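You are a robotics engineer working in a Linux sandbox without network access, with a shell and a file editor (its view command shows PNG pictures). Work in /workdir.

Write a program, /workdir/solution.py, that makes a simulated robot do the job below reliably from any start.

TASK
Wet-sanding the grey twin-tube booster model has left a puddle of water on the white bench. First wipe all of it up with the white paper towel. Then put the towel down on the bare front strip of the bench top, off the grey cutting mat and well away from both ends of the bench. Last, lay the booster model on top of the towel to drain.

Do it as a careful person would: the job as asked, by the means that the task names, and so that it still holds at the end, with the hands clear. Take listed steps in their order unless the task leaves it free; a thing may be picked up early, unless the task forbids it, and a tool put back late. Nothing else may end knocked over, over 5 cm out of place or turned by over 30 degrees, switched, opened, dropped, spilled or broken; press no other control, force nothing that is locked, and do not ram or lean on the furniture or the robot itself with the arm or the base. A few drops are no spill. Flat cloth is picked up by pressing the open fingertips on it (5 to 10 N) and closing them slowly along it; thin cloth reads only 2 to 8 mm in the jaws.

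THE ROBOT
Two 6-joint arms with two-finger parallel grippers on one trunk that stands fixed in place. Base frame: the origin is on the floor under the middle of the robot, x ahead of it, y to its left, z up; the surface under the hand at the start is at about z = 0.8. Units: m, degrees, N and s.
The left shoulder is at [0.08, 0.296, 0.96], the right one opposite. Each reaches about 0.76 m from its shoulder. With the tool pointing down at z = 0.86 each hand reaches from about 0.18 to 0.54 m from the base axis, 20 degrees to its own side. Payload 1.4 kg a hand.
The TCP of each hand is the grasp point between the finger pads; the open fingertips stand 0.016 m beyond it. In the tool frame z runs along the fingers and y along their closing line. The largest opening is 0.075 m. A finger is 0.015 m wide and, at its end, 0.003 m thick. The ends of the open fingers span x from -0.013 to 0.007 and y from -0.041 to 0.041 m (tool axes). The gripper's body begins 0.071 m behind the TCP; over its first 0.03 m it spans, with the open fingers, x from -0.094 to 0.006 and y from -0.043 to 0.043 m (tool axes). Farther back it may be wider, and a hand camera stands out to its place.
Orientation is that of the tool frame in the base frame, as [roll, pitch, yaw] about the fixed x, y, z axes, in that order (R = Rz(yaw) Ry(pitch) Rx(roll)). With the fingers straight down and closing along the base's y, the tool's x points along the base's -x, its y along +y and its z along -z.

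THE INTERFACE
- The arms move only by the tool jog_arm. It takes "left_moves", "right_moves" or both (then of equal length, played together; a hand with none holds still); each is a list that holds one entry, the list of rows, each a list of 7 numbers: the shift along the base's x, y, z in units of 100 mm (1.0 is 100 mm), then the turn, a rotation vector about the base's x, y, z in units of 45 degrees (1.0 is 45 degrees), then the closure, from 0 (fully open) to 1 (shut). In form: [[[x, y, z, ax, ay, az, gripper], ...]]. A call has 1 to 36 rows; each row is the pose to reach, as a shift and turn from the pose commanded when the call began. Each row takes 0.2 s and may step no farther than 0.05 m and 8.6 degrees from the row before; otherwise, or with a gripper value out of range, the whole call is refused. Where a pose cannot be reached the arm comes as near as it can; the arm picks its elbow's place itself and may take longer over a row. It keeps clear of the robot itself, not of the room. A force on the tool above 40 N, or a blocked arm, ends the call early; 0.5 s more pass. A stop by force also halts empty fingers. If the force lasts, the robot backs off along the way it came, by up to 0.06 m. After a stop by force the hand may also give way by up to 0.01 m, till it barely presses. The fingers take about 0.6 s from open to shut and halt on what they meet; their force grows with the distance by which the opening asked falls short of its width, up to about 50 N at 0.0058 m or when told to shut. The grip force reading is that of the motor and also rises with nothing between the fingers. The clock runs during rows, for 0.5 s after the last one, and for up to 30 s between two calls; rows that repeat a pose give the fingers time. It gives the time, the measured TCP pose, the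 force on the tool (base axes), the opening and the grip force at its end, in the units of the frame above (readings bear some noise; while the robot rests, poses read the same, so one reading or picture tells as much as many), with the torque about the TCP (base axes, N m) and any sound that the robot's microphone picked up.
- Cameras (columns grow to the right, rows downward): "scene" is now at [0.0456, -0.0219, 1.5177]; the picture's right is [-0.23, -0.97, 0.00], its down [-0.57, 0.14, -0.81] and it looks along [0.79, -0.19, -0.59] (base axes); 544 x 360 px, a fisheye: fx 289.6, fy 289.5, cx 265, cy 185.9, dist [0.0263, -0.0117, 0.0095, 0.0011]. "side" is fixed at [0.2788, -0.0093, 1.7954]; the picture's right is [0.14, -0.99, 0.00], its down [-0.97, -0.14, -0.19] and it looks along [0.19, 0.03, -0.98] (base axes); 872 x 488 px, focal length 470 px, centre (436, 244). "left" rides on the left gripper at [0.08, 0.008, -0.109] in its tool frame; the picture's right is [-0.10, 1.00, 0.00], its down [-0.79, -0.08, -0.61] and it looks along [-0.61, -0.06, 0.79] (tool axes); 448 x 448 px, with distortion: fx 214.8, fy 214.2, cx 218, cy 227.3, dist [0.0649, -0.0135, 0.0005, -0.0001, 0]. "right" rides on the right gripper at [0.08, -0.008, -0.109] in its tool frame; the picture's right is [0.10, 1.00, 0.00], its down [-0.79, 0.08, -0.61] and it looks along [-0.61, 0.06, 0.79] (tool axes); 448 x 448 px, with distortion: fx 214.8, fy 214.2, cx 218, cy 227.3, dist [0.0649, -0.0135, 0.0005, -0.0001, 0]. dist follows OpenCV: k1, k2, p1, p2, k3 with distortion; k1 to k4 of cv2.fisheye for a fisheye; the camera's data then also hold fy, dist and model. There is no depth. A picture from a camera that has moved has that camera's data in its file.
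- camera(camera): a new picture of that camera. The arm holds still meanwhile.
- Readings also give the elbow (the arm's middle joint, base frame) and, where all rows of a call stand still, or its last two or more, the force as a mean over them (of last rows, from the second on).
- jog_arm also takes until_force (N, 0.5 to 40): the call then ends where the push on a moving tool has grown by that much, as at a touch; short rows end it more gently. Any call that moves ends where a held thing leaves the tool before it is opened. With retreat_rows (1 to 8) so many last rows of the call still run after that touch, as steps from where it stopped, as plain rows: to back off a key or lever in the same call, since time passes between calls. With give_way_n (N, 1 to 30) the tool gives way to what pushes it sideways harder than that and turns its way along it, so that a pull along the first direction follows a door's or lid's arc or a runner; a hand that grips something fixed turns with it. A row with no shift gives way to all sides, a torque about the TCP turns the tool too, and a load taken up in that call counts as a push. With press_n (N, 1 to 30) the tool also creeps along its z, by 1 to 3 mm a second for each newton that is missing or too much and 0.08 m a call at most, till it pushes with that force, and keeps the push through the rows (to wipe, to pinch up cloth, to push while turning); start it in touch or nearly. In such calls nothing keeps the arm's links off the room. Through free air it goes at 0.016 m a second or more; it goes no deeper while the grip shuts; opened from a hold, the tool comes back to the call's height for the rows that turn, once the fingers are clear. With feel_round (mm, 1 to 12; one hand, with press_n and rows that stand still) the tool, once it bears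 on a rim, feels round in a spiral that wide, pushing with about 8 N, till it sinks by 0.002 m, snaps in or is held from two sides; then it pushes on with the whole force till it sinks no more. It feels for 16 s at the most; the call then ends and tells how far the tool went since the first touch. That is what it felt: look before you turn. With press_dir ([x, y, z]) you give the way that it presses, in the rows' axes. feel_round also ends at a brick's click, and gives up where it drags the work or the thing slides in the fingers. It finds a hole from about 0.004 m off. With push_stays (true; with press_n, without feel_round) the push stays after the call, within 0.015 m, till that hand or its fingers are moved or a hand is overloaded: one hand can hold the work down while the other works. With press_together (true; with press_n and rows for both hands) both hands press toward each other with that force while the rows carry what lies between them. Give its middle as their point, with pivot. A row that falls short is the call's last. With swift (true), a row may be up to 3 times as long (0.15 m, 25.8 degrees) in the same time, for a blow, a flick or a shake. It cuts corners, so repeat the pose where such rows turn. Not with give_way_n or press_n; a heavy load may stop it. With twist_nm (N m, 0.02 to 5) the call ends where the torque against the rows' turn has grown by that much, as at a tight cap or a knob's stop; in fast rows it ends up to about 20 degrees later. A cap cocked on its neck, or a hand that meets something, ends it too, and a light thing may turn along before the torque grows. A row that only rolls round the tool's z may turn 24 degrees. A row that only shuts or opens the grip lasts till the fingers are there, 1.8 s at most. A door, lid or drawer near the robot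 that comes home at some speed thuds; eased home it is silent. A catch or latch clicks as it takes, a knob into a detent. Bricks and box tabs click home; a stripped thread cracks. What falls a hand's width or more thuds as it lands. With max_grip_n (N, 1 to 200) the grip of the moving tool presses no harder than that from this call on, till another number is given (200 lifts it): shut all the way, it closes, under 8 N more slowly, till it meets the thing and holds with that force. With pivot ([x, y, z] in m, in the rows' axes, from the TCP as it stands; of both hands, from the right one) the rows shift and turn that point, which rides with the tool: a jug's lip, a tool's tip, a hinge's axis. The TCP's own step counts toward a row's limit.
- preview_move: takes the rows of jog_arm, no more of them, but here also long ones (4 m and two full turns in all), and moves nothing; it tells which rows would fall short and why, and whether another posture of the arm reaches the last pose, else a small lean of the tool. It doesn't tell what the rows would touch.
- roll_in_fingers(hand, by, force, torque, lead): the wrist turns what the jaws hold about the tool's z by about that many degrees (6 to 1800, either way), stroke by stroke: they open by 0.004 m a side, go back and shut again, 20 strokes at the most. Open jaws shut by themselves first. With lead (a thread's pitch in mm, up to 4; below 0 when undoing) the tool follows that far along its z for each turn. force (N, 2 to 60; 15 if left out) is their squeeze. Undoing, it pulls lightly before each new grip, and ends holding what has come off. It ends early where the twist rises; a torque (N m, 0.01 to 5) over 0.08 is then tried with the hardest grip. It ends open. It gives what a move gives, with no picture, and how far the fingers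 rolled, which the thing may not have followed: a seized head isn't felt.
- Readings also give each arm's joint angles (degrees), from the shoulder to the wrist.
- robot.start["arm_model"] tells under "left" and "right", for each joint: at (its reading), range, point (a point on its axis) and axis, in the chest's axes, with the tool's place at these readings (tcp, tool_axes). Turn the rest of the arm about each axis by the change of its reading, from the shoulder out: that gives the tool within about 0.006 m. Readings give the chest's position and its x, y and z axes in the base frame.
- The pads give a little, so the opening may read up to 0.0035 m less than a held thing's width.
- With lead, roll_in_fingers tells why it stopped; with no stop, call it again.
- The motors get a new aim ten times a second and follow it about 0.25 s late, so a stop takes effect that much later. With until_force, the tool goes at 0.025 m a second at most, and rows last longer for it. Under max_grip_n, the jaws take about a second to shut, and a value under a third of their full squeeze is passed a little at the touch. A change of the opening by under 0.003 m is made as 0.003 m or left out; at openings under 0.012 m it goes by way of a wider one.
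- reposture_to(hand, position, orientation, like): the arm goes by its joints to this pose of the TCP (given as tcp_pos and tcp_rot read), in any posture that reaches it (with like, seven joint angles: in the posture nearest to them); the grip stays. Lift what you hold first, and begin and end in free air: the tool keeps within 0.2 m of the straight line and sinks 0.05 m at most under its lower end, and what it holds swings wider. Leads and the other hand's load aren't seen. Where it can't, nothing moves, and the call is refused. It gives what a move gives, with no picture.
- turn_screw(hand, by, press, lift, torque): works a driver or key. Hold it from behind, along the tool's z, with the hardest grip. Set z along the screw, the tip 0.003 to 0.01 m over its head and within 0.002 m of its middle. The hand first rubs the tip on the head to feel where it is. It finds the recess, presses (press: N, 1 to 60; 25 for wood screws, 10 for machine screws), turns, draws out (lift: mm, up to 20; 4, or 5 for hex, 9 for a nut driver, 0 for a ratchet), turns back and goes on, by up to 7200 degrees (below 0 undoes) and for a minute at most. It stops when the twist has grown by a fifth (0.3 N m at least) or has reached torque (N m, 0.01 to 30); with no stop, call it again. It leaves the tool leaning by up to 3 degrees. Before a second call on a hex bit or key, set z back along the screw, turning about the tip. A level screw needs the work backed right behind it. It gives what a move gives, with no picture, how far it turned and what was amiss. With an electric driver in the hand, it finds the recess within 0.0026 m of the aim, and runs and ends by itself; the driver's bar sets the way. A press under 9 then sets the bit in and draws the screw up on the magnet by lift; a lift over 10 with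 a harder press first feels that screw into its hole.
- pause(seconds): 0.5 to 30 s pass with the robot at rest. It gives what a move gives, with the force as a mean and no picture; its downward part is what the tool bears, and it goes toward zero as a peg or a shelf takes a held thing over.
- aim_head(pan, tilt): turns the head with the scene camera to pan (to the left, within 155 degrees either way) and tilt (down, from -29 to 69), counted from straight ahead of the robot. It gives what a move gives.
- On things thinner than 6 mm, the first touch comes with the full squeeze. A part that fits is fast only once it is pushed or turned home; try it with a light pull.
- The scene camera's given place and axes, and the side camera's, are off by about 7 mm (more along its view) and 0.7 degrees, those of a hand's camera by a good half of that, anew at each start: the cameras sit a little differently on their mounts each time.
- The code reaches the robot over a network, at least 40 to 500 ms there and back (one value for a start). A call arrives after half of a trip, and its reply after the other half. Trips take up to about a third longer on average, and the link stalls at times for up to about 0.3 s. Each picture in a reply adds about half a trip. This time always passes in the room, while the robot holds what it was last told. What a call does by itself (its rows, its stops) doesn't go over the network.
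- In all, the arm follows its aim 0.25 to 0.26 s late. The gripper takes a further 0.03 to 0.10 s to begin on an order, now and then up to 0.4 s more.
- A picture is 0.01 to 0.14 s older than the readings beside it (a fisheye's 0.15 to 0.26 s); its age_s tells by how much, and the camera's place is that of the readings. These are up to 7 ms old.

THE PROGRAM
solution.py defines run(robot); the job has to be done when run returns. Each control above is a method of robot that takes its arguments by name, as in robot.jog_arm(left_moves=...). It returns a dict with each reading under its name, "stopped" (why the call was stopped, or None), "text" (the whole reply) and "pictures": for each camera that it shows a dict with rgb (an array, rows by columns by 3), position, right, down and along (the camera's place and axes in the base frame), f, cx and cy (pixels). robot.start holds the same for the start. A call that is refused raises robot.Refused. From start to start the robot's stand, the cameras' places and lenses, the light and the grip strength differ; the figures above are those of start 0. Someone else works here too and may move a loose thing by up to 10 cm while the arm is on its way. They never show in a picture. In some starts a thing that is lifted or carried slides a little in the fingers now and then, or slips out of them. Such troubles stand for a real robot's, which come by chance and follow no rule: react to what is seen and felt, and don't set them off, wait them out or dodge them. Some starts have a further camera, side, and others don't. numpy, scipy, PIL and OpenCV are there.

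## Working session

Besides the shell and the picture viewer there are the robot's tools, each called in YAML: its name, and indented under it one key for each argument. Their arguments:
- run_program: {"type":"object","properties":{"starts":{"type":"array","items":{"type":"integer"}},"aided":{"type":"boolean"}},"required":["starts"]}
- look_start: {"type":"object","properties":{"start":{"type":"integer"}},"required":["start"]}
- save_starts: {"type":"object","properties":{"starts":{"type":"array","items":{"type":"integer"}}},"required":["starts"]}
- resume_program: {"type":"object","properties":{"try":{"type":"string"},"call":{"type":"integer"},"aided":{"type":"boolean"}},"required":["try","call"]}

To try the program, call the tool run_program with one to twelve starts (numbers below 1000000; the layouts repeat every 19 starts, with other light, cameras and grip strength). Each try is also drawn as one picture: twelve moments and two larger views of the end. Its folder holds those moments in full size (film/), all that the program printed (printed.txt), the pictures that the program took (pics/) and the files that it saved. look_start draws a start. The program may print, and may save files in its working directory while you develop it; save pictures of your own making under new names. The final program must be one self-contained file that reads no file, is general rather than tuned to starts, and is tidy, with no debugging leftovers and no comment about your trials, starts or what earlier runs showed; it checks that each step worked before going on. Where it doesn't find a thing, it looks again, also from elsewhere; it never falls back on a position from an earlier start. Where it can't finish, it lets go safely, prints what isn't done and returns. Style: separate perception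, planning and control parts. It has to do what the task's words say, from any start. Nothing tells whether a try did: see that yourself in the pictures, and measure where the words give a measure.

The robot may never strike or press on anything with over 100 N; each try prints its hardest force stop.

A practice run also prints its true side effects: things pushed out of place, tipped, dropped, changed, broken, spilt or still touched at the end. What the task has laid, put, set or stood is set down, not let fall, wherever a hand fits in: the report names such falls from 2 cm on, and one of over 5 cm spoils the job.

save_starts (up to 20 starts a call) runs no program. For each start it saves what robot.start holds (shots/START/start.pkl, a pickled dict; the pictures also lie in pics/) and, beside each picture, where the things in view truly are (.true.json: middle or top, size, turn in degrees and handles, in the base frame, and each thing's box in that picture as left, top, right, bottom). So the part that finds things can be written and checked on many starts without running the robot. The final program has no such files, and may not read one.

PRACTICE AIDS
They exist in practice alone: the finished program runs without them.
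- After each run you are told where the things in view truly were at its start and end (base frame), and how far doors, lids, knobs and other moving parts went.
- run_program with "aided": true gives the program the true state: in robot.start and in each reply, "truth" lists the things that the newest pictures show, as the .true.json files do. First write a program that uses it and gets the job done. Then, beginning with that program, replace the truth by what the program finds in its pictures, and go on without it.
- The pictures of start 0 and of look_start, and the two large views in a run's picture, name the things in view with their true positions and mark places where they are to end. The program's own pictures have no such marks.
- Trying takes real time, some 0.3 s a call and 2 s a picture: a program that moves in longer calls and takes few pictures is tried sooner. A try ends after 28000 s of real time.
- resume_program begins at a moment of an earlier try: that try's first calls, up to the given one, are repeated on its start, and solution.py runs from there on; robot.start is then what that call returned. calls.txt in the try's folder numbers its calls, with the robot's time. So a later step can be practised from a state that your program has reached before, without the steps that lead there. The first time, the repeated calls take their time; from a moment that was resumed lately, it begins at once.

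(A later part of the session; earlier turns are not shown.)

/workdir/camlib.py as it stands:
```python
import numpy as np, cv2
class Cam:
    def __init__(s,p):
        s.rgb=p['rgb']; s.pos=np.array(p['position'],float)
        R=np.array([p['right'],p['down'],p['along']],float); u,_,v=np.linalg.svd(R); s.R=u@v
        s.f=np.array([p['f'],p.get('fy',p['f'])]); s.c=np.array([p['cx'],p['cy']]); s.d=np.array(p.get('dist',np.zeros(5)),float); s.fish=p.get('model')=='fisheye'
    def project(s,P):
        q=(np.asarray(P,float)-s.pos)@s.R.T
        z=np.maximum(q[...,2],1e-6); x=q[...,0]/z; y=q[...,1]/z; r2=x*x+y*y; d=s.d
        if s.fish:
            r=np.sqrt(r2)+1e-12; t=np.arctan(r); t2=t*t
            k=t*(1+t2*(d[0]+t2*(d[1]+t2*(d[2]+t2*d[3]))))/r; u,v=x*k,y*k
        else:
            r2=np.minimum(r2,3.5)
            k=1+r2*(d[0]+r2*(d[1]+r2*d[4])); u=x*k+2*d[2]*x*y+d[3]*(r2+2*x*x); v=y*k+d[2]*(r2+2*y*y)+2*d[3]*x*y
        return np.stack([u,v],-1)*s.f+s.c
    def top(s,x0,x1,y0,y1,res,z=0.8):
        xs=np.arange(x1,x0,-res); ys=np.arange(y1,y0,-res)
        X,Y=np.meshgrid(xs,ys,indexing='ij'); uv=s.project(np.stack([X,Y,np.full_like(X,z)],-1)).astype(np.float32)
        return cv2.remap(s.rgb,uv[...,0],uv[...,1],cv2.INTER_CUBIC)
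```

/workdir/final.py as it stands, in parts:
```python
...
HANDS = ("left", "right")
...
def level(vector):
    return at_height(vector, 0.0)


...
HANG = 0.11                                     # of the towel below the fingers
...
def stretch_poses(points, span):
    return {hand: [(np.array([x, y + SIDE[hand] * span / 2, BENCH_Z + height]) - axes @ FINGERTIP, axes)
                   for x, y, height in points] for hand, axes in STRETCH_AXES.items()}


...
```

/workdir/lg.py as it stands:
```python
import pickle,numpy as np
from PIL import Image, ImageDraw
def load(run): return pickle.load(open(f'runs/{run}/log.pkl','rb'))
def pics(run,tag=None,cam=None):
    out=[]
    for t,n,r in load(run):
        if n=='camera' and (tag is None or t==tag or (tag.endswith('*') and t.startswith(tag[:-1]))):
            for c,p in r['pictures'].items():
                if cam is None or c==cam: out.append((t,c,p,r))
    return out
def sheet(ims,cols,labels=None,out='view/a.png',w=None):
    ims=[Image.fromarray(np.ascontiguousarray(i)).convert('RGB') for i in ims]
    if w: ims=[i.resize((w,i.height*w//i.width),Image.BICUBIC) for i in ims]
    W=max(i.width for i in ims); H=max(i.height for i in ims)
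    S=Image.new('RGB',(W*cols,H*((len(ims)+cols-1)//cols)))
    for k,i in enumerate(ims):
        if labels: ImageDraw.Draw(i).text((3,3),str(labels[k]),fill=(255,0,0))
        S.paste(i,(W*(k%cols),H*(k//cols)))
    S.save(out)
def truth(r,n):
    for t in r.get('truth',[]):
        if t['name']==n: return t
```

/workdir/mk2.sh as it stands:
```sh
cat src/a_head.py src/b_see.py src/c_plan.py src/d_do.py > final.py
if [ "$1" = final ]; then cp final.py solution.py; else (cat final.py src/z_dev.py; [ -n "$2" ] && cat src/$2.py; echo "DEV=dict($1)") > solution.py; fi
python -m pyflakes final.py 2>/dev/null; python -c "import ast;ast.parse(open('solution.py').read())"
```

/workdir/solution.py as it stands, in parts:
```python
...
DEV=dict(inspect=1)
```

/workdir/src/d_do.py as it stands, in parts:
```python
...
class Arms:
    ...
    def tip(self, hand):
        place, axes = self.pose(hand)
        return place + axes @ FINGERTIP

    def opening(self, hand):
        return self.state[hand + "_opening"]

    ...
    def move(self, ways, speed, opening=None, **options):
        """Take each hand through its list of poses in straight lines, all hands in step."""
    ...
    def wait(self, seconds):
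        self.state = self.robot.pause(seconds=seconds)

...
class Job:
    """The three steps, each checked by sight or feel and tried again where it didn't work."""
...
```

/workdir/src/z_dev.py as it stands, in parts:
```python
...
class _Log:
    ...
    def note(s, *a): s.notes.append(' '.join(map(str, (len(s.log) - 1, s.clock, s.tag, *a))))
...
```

View /workdir/view/a.png

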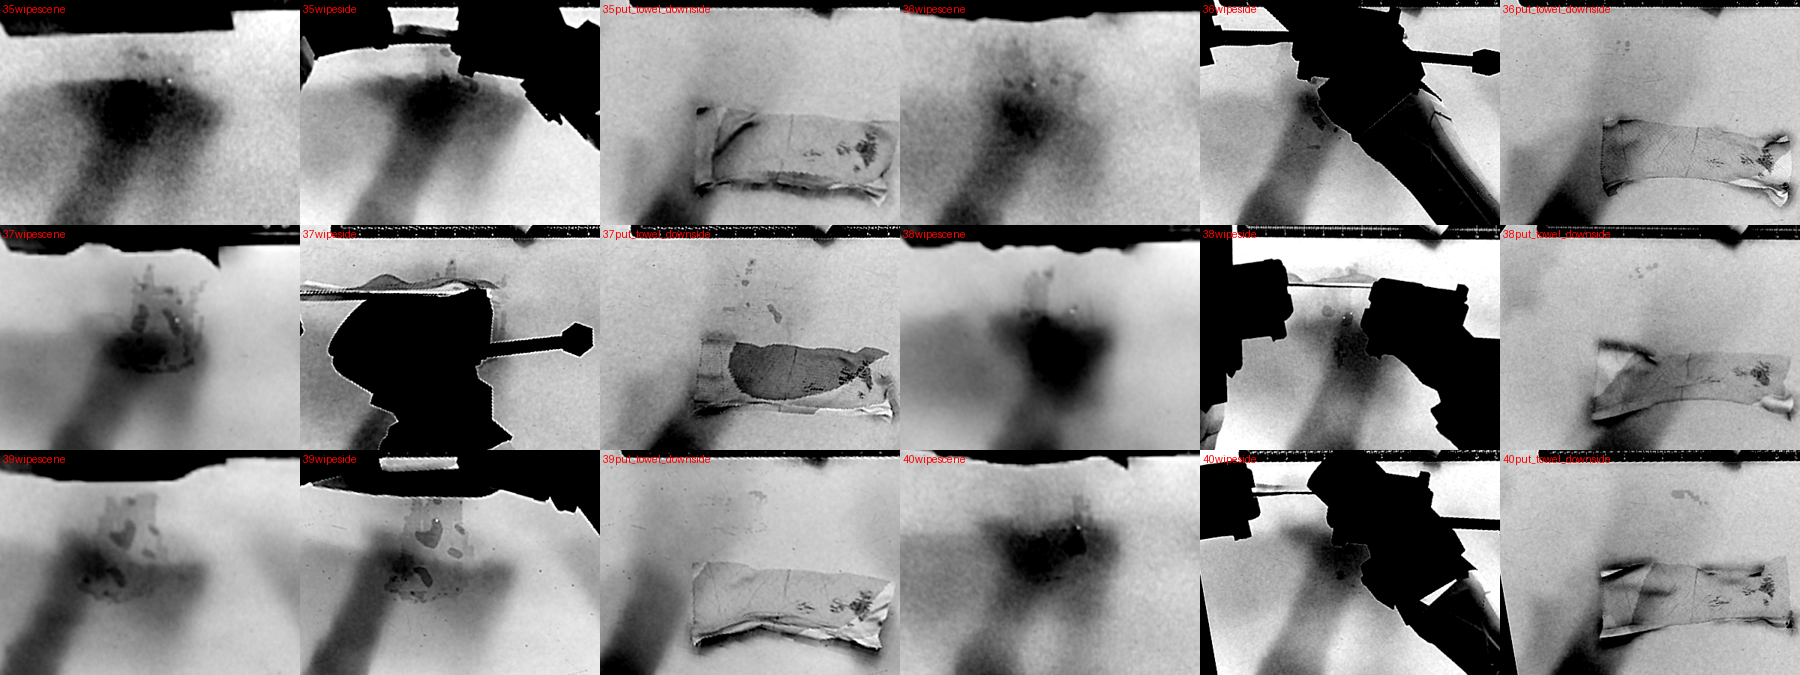

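```bash
cd /workdir && for s in 35 36 37 38 39 40; do echo == $s; grep "find_puddle find\|take_second_corner ->\|shifts\|mounts" runs/037_start$s/notes.txt | cut -c1-150; done; grep -n "def \|class " camlib.py
```

```text
== 35
6 5.5 get_ready mounts {'left': array([ 1., -2.,  1.]), 'right': array([-0., -5., -0.])}
21 35.4 find_puddle find_strip scene [ 0.193  0.502 -0.909  0.816  1.658]
21 35.4 find_puddle find_strip side [ 0.196  0.46  -0.933  0.795  0.756]
23 35.4 find_puddle find_water scene (0.362,0.127) a0 s0.00263 [0.058 0.074]
23 35.4 find_puddle find_water side (0.365,0.128) a0 s0.00304 [0.06  0.076]
34 57.6 take_second_corner -> right None
52 113.2 put_towel_down shifts {'scene': array([  3., -13.,   0.]), 'side': array([ -2., -12.,   0.])} towel (0.316,0.060) a87 s0.0246 [0.261 0.096]
== 36
6 4.2 get_ready mounts {'left': array([0., 2., 0.]), 'right': array([4., 3., 3.])}
25 34.3 find_puddle find_strip scene [ 0.202  0.511 -0.933  0.825  1.659]
25 34.3 find_puddle find_strip side None
27 34.3 find_puddle find_water scene (0.372,0.124) a0 s0.00315 [0.06  0.072]
27 34.3 find_puddle find_water side (0.373,0.123) a0 s0.00332 [0.062 0.074]
41 55.0 take_second_corner -> right None
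65 132.5 put_towel_down shifts {'scene': array([15.,  3.,  0.]), 'side': array([5., 3., 0.])} towel (0.315,0.071) a84 s0.0194 [0.268 0.079]
== 37
6 3.8 get_ready mounts {'left': array([-1.,  1., -0.]), 'right': array([1., 2., 0.])}
21 27.3 find_puddle find_strip scene [ 0.205  0.505 -0.912  0.825  1.56 ]
21 27.3 find_puddle find_strip side [ 0.166  0.508 -0.444  0.486  1.257]
23 27.3 find_puddle find_water scene (0.371,0.131) a0 s0.00274 [0.056 0.07 ]
23 27.3 find_puddle find_water side (0.370,0.133) a0 s0.00323 [0.062 0.074]
37 44.8 take_second_corner -> right None
58 99.1 put_towel_down shifts {'scene': array([13.,  5.,  0.]), 'side': array([ 7., 12.,  0.])} towel (0.320,0.092) a88 s0.022 [0.259 0.087]
== 38
6 4.7 get_ready mounts {'left': array([-2., -1., -1.]), 'right': array([5., 4., 4.])}
21 32.1 find_puddle find_strip scene [ 0.202  0.508 -0.864  0.828  1.648]
21 32.1 find_puddle find_strip side None
23 32.1 find_puddle find_water scene (0.368,0.191) a0 s0.00263 [0.054 0.07 ]
23 32.1 find_puddle find_water side (0.374,0.195) a0 s0.00323 [0.062 0.074]
34 50.3 take_second_corner -> right None
58 135.2 put_towel_down shifts {'scene': array([ -0., -17.,   0.]), 'side': array([  1., -12.,   0.])} towel (0.314,0.127) a90 s0.0178 [0.271 0.075]
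== 39
6 3.7 get_ready mounts {'left': array([ 3., -1.,  3.]), 'right': array([3., 1., 2.])}
22 27.2 find_puddle find_strip scene [ 0.19   0.499 -0.936  0.807  1.517]
22 27.2 find_puddle find_strip side [ 0.193  0.478 -0.981  0.861  0.878]
24 27.2 find_puddle find_water scene (0.359,0.073) a0 s0.00245 [0.058 0.07 ]
24 27.2 find_puddle find_water side (0.359,0.074) a0 s0.00262 [0.058 0.072]
35 42.8 take_second_corner -> right None
53 92.2 put_towel_down shifts {'scene': array([ -4., -14.,   0.]), 'side': array([-6., -6.,  0.])} towel (0.311,0.016) a86 s0.0215 [0.261 0.086]
== 40
6 4.6 get_ready mounts {'left': array([-1., -2., -1.]), 'right': array([ 0., -1.,  0.])}
23 33.3 find_puddle find_strip scene [ 0.208  0.511 -0.897  0.765  1.603]
23 33.3 find_puddle find_strip side [ 0.172  0.352 -0.375  0.318  0.925]
25 33.3 find_puddle find_water scene (0.374,0.136) a0 s0.00244 [0.058 0.068]
25 33.3 find_puddle find_water side (0.376,0.142) a0 s0.00328 [0.062 0.076]
39 55.0 take_second_corner -> right None
63 134.7 put_towel_down shifts {'scene': array([-16.,  -3.,   0.]), 'side': array([-5.,  9.,  0.])} towel (0.320,0.092) a92 s0.0193 [0.256 0.079]
2:class Cam:
3:    def __init__(s,p):
7:    def project(s,P):
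17:    def top(s,x0,x1,y0,y1,res,z=0.8):
```

```bash
cd /workdir && cat > src/x_wipe.py <<'E'

WATER={37:(0.370,0.133),38:(0.374,0.195),39:(0.359,0.074),40:(0.376,0.142),35:(0.365,0.128),36:(0.373,0.123)}
def _run(robot):
    j=Job(robot); a=j.arms; a.width={h:0 for h in HANDS}
    wx,wy=WATER[DEV['s']]
    def apart(): return np.linalg.norm(level(a.tip('left')-a.tip('right')))
    taut=apart()-0.002; span=[taut-0.004]
    def go(pts,speed):
        a.move(stretch_poses(pts,span[0]),speed); span[0]=min(span[0]+0.7*(taut-apart()),taut+0.02)
        robot.note('at',((a.tip('left')+a.tip('right'))/2).round(3),'dz',round(a.tip('left')[2]-a.tip('right')[2],3),'apart',round(apart()-taut,3),a.opening('left'),a.opening('right'))
    H=HANG+0.04
    def look(x,y):
        go([(x,y,H+0.01)],0.1); robot.tag='look'
        for c in('left','right','scene'): robot.camera(camera=c)
        robot.tag=''
    x,y,_=(a.tip('left')+a.tip('right'))/2
    go([(x,y+0.06,H)],0.08)
    for d,lay,end,dy,speed,soak in DEV['passes']:
        y=wy+dy; lay+=wx; end+=wx
        go([(lay,y,H)],0.12); go([(lay,y,HANG+0.01),(lay+d*0.1,y,0.003)],0.05)
        go([(end,y,0.003)],speed)
        if soak: a.wait(soak)
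        go([(end-d*0.07,y,0.09),(end-d*0.08,y,H)],0.05)
        look(0.25,wy)
E
cat > xv.py <<'E'
from lg import *
from camlib import Cam
import sys,cv2
W={37:(0.370,0.133),38:(0.374,0.195),39:(0.359,0.074),40:(0.376,0.142),35:(0.365,0.128),36:(0.373,0.123)}
ims=[];lab=[]
for run in sys.argv[1:]:
    y=W[int(run.split('start')[1][:2])][1]
    for c in('left','right'):
        for k,(t,_,p,r) in enumerate(pics(run,'look',c)):
            t=Cam(p).top(0.22,0.52,y-0.11,y+0.11,0.001)
            g=np.log(t.astype(np.float32)+1).mean(2); hp=g-cv2.medianBlur(np.clip((g-4)*150,0,255).astype(np.uint8),41)/150-4
            ims+=[np.clip(hp*1200+170,0,255).astype(np.uint8)]; lab+=[run[-2:]+c+str(k)]
sheet(ims,len(ims)//(len(sys.argv)-1),lab,w=220)
E
sh mk2.sh "s=37,passes=[(1,-0.12,0.04,0.03,0.015,4),(-1,0.105,-0.07,-0.056,0.02,2),(-1,0.105,-0.105,0.056,0.02,3)]" x_wipe
```

```text
(no output)
```

resume_program:
  try: "037_start37"
  call: 37

```text
start 37: the program ran to its end; ended at 115 s after 28 calls; force stops 0; side effects: paper towel is still touched; picture: runs/038_start37/film.png
truly, at the start (base frame, m): paper towel middle [0.61, -0.11, 0.802], its own corners [[0.475, -0.196, 0.803], [0.754, -0.179, 0.803], [0.745, -0.024, 0.802], [0.466, -0.041, 0.803]], 100% lying open; bench front top [0.345, 0.0, 0.8], turned -90.0 degrees; twin booster model middle [0.603, 0.096, 0.818], turned -126.0 degrees; curled sandpaper middle [0.66, 0.073, 0.804], its own corners [[0.66, 0.102, 0.802], [0.634, 0.062, 0.802], [0.661, 0.044, 0.802], [0.687, 0.085, 0.802]], 100% lying open; unpainted model wing middle [0.55, 0.425, 0.802], turned -95.0 degrees; black clamp handle middle [0.625, 0.355, 0.807], turned to -0.0 degrees (shut 0.0, open 40.0);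 display base middle [0.58, -0.275, 0.81], turned -90.0 degrees; cutting mat middle [0.672, 0.051, 0.801], turned -90.0 degrees; spring clamp middle [0.637, 0.367, 0.807], turned -52.0 degrees
truly, at the end (base frame, m): paper towel middle [0.253, 0.13, 0.941], its own corners [[0.24, 0.021, 0.881], [0.255, 0.251, 0.883], [0.241, 0.262, 0.969], [0.242, 0.005, 0.964]], 11% lying open; bench front top [0.345, 0.0, 0.8], turned -90.0 degrees; twin booster model middle [0.603, 0.096, 0.818], turned -126.0 degrees; unpainted model wing middle [0.55, 0.425, 0.802], turned -95.0 degrees; stirring stick middle [0.515, 0.52, 0.801], turned -87.0 degrees; black clamp handle middle [0.625, 0.355, 0.807], turned to -0.0 degrees (shut 0.0, open 40.0); spring clamp middle [0.637, 0.367, 0.807], turned -52.0 degrees
truly, parts that move: black clamp handle turns from 0 (shut) to 40 (open) degrees: -0 at the start, -0 to -0 on the way, -0 at the end; vice jaw slides from 0 (shut) to 80 (open) mm: 0 at the start, 0 to 0 on the way, 0 at the end; vice screw bar turns from 0 (shut) to 200 (open) degrees: 0 at the start, 0 to 0 on the way, 0 at the end; booth fan switch turns from -13 (shut) to 13 (open) degrees: -13 at the start, -13 to -13 on the way, -13 at the end; shaker switch turns from -13 (shut) to 13 (open) degrees: -13 at the start, -13 to -13 on the way, -13 at the end
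{} cuts 0 real 329
```

```bash
cd /workdir; ls runs | tail -3; cat runs/038_start37/notes.txt; python xv.py 038_start37
```

```text
037_start39
037_start40
038_start37
1 47.4  at [ 0.345 -0.124  0.947] dz 0.004 apart -0.001 0.0015 0.0018
2 50.5  at [0.25  0.163 0.953] dz 0.007 apart -0.004 0.0015 0.0018
3 55.2  at [0.346 0.163 0.807] dz 0.005 apart -0.004 0.0015 0.0018
4 60.0  at [0.407 0.164 0.808] dz 0.005 apart -0.005 0.0015 0.0018
6 69.0  at [0.328 0.164 0.948] dz 0.008 apart -0.0 0.0015 0.0018
7 70.6  at [0.251 0.134 0.963] dz 0.008 apart -0.001 0.0015 0.0018
11 73.5  at [0.472 0.078 0.955] dz 0.005 apart 0.002 0.0015 0.0018
12 78.1  at [0.375 0.078 0.805] dz 0.006 apart -0.002 0.0015 0.0018
13 82.5  at [0.301 0.078 0.805] dz 0.006 apart -0.001 0.0015 0.0018
15 89.4  at [0.377 0.078 0.949] dz 0.013 apart 0.003 0.0015 0.0018
16 91.6  at [0.252 0.135 0.962] dz 0.009 apart 0.0 0.0015 0.0018
20 94.5  at [0.472 0.189 0.955] dz 0.004 apart -0.001 0.0015 0.0018
21 99.1  at [0.376 0.193 0.805] dz 0.004 apart -0.005 0.0015 0.0018
22 105.3  at [0.268 0.192 0.806] dz 0.005 apart -0.005 0.0015 0.0018
24 113.3  at [0.342 0.191 0.948] dz 0.011 apart 0.001 0.0015 0.0018
25 115.1  at [0.251 0.135 0.963] dz 0.008 apart 0.001 0.0015 0.0018
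```

View /workdir/view/a.png

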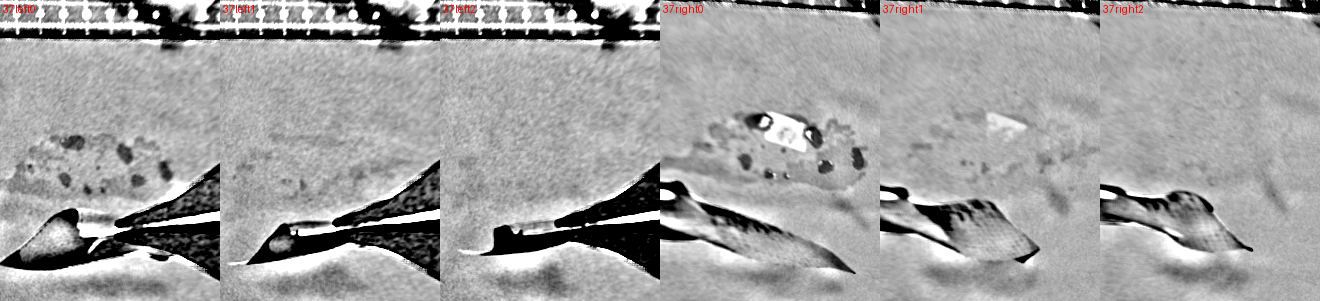

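```bash
cd /workdir && python - <<'E'
from lg import *
import numpy as np
np.set_printoptions(precision=3,suppress=True,linewidth=200)
for run,a,b in(('037_start35',58,86),('037_start40',70,82)):
    L=load(run); print(run)
    for i in range(a,b):
        t,n,r=L[i]
        if n=='jog_arm': print(i,t,r['clock'],r['left_tcp_pos'],r['left_tcp_rot'],r['left_ft_force'],r['left_opening'],r['left_grip_force'],[x for x in r['text'].split('\n') if 'sound' in x or 'heard' in x or 'thud' in x])
P=pics('037_start35','grasp','left')+pics('037_start40','grasp','left')
sheet([p[2]['rgb'] for p in P],4,w=400)
E
```

```text
037_start35
59 grasp 128.1 [0.5644, 0.1146, 0.9263] [159.4, -0.5, 53.8] [-2.8, 1.4, -1.4] 0.0444 0.2 []
61 grasp 130.8 [0.5885, 0.0963, 0.8681] [160.2, -0.1, 52.3] [-8.3, 3.2, 0.4] 0.0444 0.0 []
63 grasp 133.9 [0.6051, 0.0858, 0.8603] [156.0, -1.6, 51.8] [-2.0, 1.1, 8.6] 0.0444 0.0 []
64 grasp 138.6 [0.6064, 0.0842, 0.8534] [155.9, -1.7, 51.3] [-6.3, 2.7, 4.2] 0.0 25.7 []
65 release 140.9 [0.6047, 0.0848, 0.8478] [156.7, -1.6, 51.3] [0.2, 0.9, 4.6] 0.0421 1.2 []
66 release 143.0 [0.5755, 0.101, 0.8811] [160.3, -0.4, 51.0] [7.7, -3.1, -0.3] 0.0421 0.1 []
67 release 147.8 [0.2528, 0.4478, 1.0008] [179.8, -0.3, 179.3] [0.4, -0.9, -1.6] 0.0 39.1 []
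73 grasp 156.1 [0.595, 0.092, 0.9222] [151.4, -0.1, 55.3] [-11.0, 4.9, -1.8] 0.0444 0.0 []
75 grasp 158.8 [0.6308, 0.0684, 0.8699] [151.4, -0.4, 49.1] [-11.9, 3.8, 0.6] 0.0444 0.1 []
77 grasp 162.0 [0.6466, 0.0608, 0.8626] [147.4, -2.1, 48.2] [-4.6, 2.2, 6.8] 0.0442 0.0 []
78 grasp 165.4 [0.6403, 0.0629, 0.8399] [149.5, -1.2, 47.9] [1.1, -2.7, 2.9] 0.0297 13.6 []
79 set_down 167.5 [0.636, 0.065, 0.8869] [151.8, -0.4, 47.9] [-9.7, 3.5, -1.8] 0.0297 14.2 []
81 set_down 172.4 [0.2931, 0.0578, 0.8705] [152.8, 0.2, 87.0] [2.5, -4.9, -2.1] 0.0297 14.0 []
82 set_down 175.7 [0.2964, 0.0569, 0.8331] [149.6, 0.9, 87.9] [0.4, 0.6, 6.1] 0.0297 13.9 []
83 release 177.5 [0.2977, 0.0575, 0.8321] [149.3, 1.0, 87.8] [0.4, 1.8, 5.9] 0.0414 0.1 []
84 release 179.7 [0.2574, 0.0667, 0.8768] [152.2, -0.8, 87.6] [1.4, 2.3, -2.5] 0.0417 0.0 []
85 release 183.4 [0.2526, 0.4485, 1.0033] [179.5, 0.1, 179.7] [-4.5, -3.0, -3.4] 0.0 39.1 []
037_start40
70 grasp 146.9 [0.5434, 0.1414, 0.9191] [160.2, -0.8, 56.3] [-8.9, 2.6, -1.5] 0.0444 0.0 []
72 grasp 149.0 [0.5692, 0.1209, 0.8619] [160.3, -0.8, 56.4] [-5.8, 3.1, -0.6] 0.0444 0.0 []
74 grasp 151.8 [0.5846, 0.1119, 0.8263] [160.4, -1.0, 55.3] [-7.5, 2.8, 0.6] 0.0444 0.0 []
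75 grasp 154.9 [0.5877, 0.1099, 0.827] [159.6, -0.9, 54.9] [2.0, -1.2, 0.1] 0.0299 10.9 []
76 set_down 156.6 [0.578, 0.1141, 0.8668] [161.2, -0.7, 54.8] [-3.5, 1.7, -2.8] 0.0279 0.1 []
78 set_down 157.8 [0.5772, 0.1143, 0.8687] [161.0, -0.6, 54.7] [1.4, -0.6, -1.0] 0.0102 0.1 []
79 release 159.5 [0.5774, 0.1147, 0.8688] [161.0, -0.7, 54.9] [-2.0, 0.1, -0.1] 0.0423 0.1 []
80 release 161.5 [0.5584, 0.1253, 0.9239] [162.1, -0.4, 55.0] [0.4, -0.9, -2.5] 0.0423 0.1 []
81 release 166.0 [0.2494, 0.4491, 0.9961] [179.9, -0.3, 179.8] [-3.1, -1.8, -2.1] 0.0 36.1 []
```

View /workdir/view/a.png

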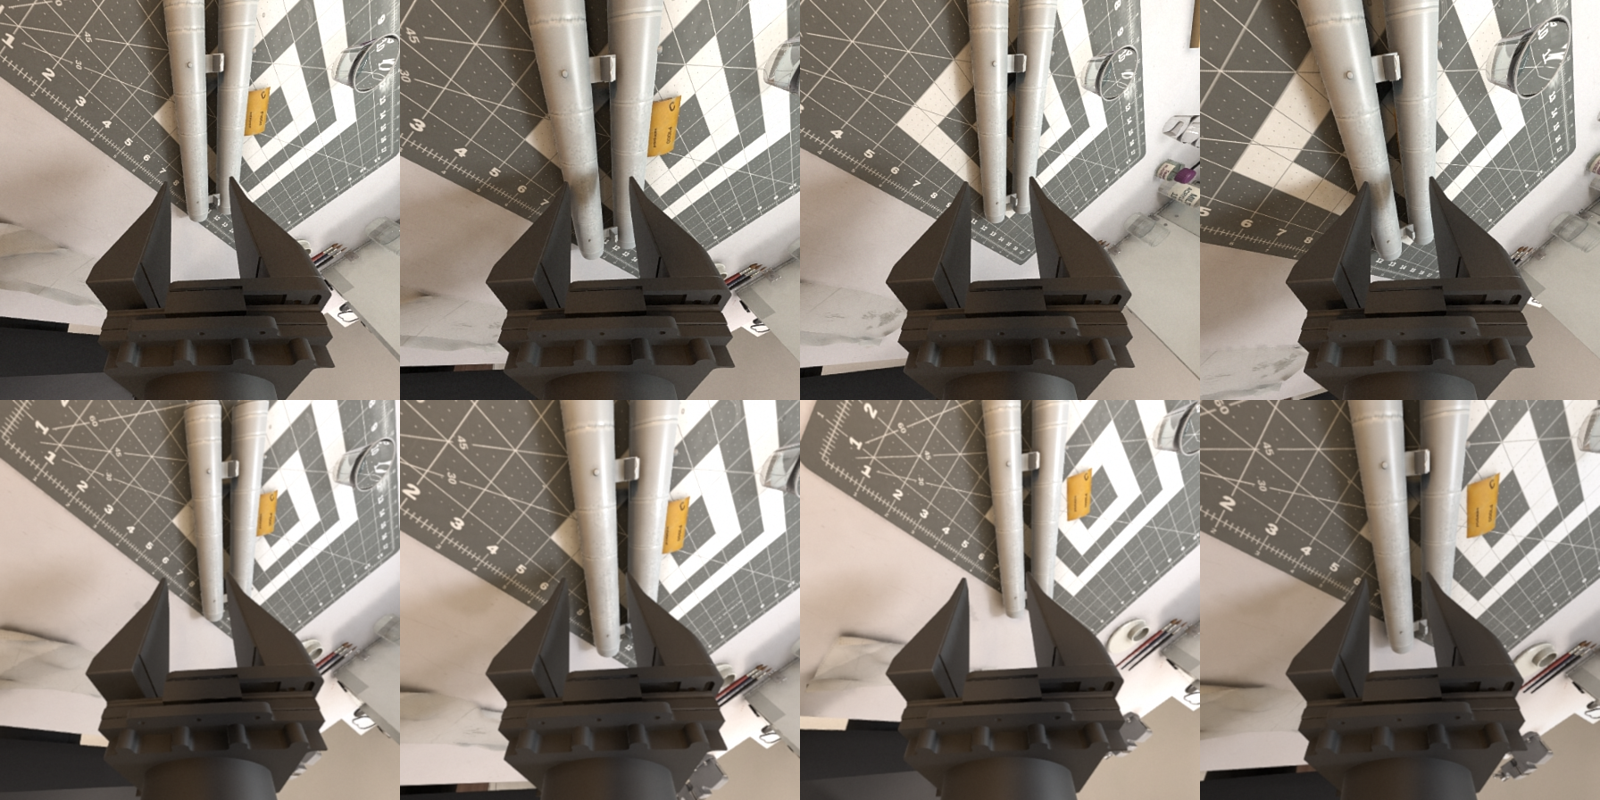

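```bash
cd /workdir && cat > bst.py <<'E'
import re,sys,glob,numpy as np
from lg import *
for d in sorted(sum([glob.glob('runs/'+a+'*') for a in sys.argv[1:]],[])):
    N=open(d+'/notes.txt').read(); L=load(d[5:])
    P=lambda pat:[np.array(list(map(float,m))) for m in re.findall(pat+r' \(([-\d.]+),([-\d.]+)\) a([-\d]+) s([\d.e-]+)',N)]
    H=P('grasp find_booster hand'); T=P('towel')[-1]; B=(P('move_booster find_booster side') or P('move_booster find_booster scene'))
    n=lambda a:np.array([np.sin(np.radians(a)),-np.cos(np.radians(a))])
    out=[]
    for h in H: out.append('%.0f/%d/%.2f'%(1000*(h[:2]-B[0][:2])@n(h[2]),h[2],h[3]))
    g=[r for t,nm,r in L[1:] if t=='grasp' and nm=='jog_arm']; s=[r for t,nm,r in L[1:] if t=='set_down' and nm=='jog_arm']
    print(d[5:],'lat',out,'end-towel',((B[-1][:2]-T[:2])*1000).round(),'da',round((B[-1][2]-T[2]+90)%180-90),'zg',g[-2]['left_tcp_pos'][2],g[-1]['left_tcp_pos'][2],'zs',[r['left_tcp_pos'][2] for r in s[-3:]],'F',g[-1]['left_grip_force'])
E
python bst.py 036 037
```

```text
036_start34 lat ['1/56/0.99', '1/53/0.92'] end-towel [ 6. -6.] da 1 zg 0.8263 0.8254 zs [0.861, 0.8614, 0.8275] F 14.9
037_start35 lat ['12/52/0.99', '6/51/0.99', '65/49/0.99', '55/48/0.99'] end-towel [12.  1.] da 1 zg 0.8626 0.8399 zs [0.8869, 0.8705, 0.8331] F 13.6
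037_start36 lat ['-1/57/0.98', '2/55/0.92'] end-towel [  7. -20.] da 1 zg 0.8234 0.8232 zs [0.8653, 0.8648, 0.8262] F 14.4
037_start37 lat ['-2/56/0.99', '-2/54/0.97'] end-towel [  5. -12.] da 1 zg 0.8211 0.8224 zs [0.8651, 0.867, 0.8255] F 14.7
037_start38 lat ['9/54/0.99', '7/55/0.96'] end-towel [5. 3.] da -1 zg 0.8317 0.8299 zs [0.87, 0.87, 0.8256] F 12.8
037_start39 lat ['1/53/0.99', '1/51/0.99'] end-towel [-1. -1.] da 3 zg 0.8282 0.8264 zs [0.8669, 0.8662, 0.8263] F 16.7
037_start40 lat ['13/56/0.99', '9/54/0.93', '-5/50/0.99', '-7/49/0.95'] end-towel [6. 0.] da -1 zg 0.8265 0.8267 zs [0.8658, 0.8653, 0.822] F 14.0
```

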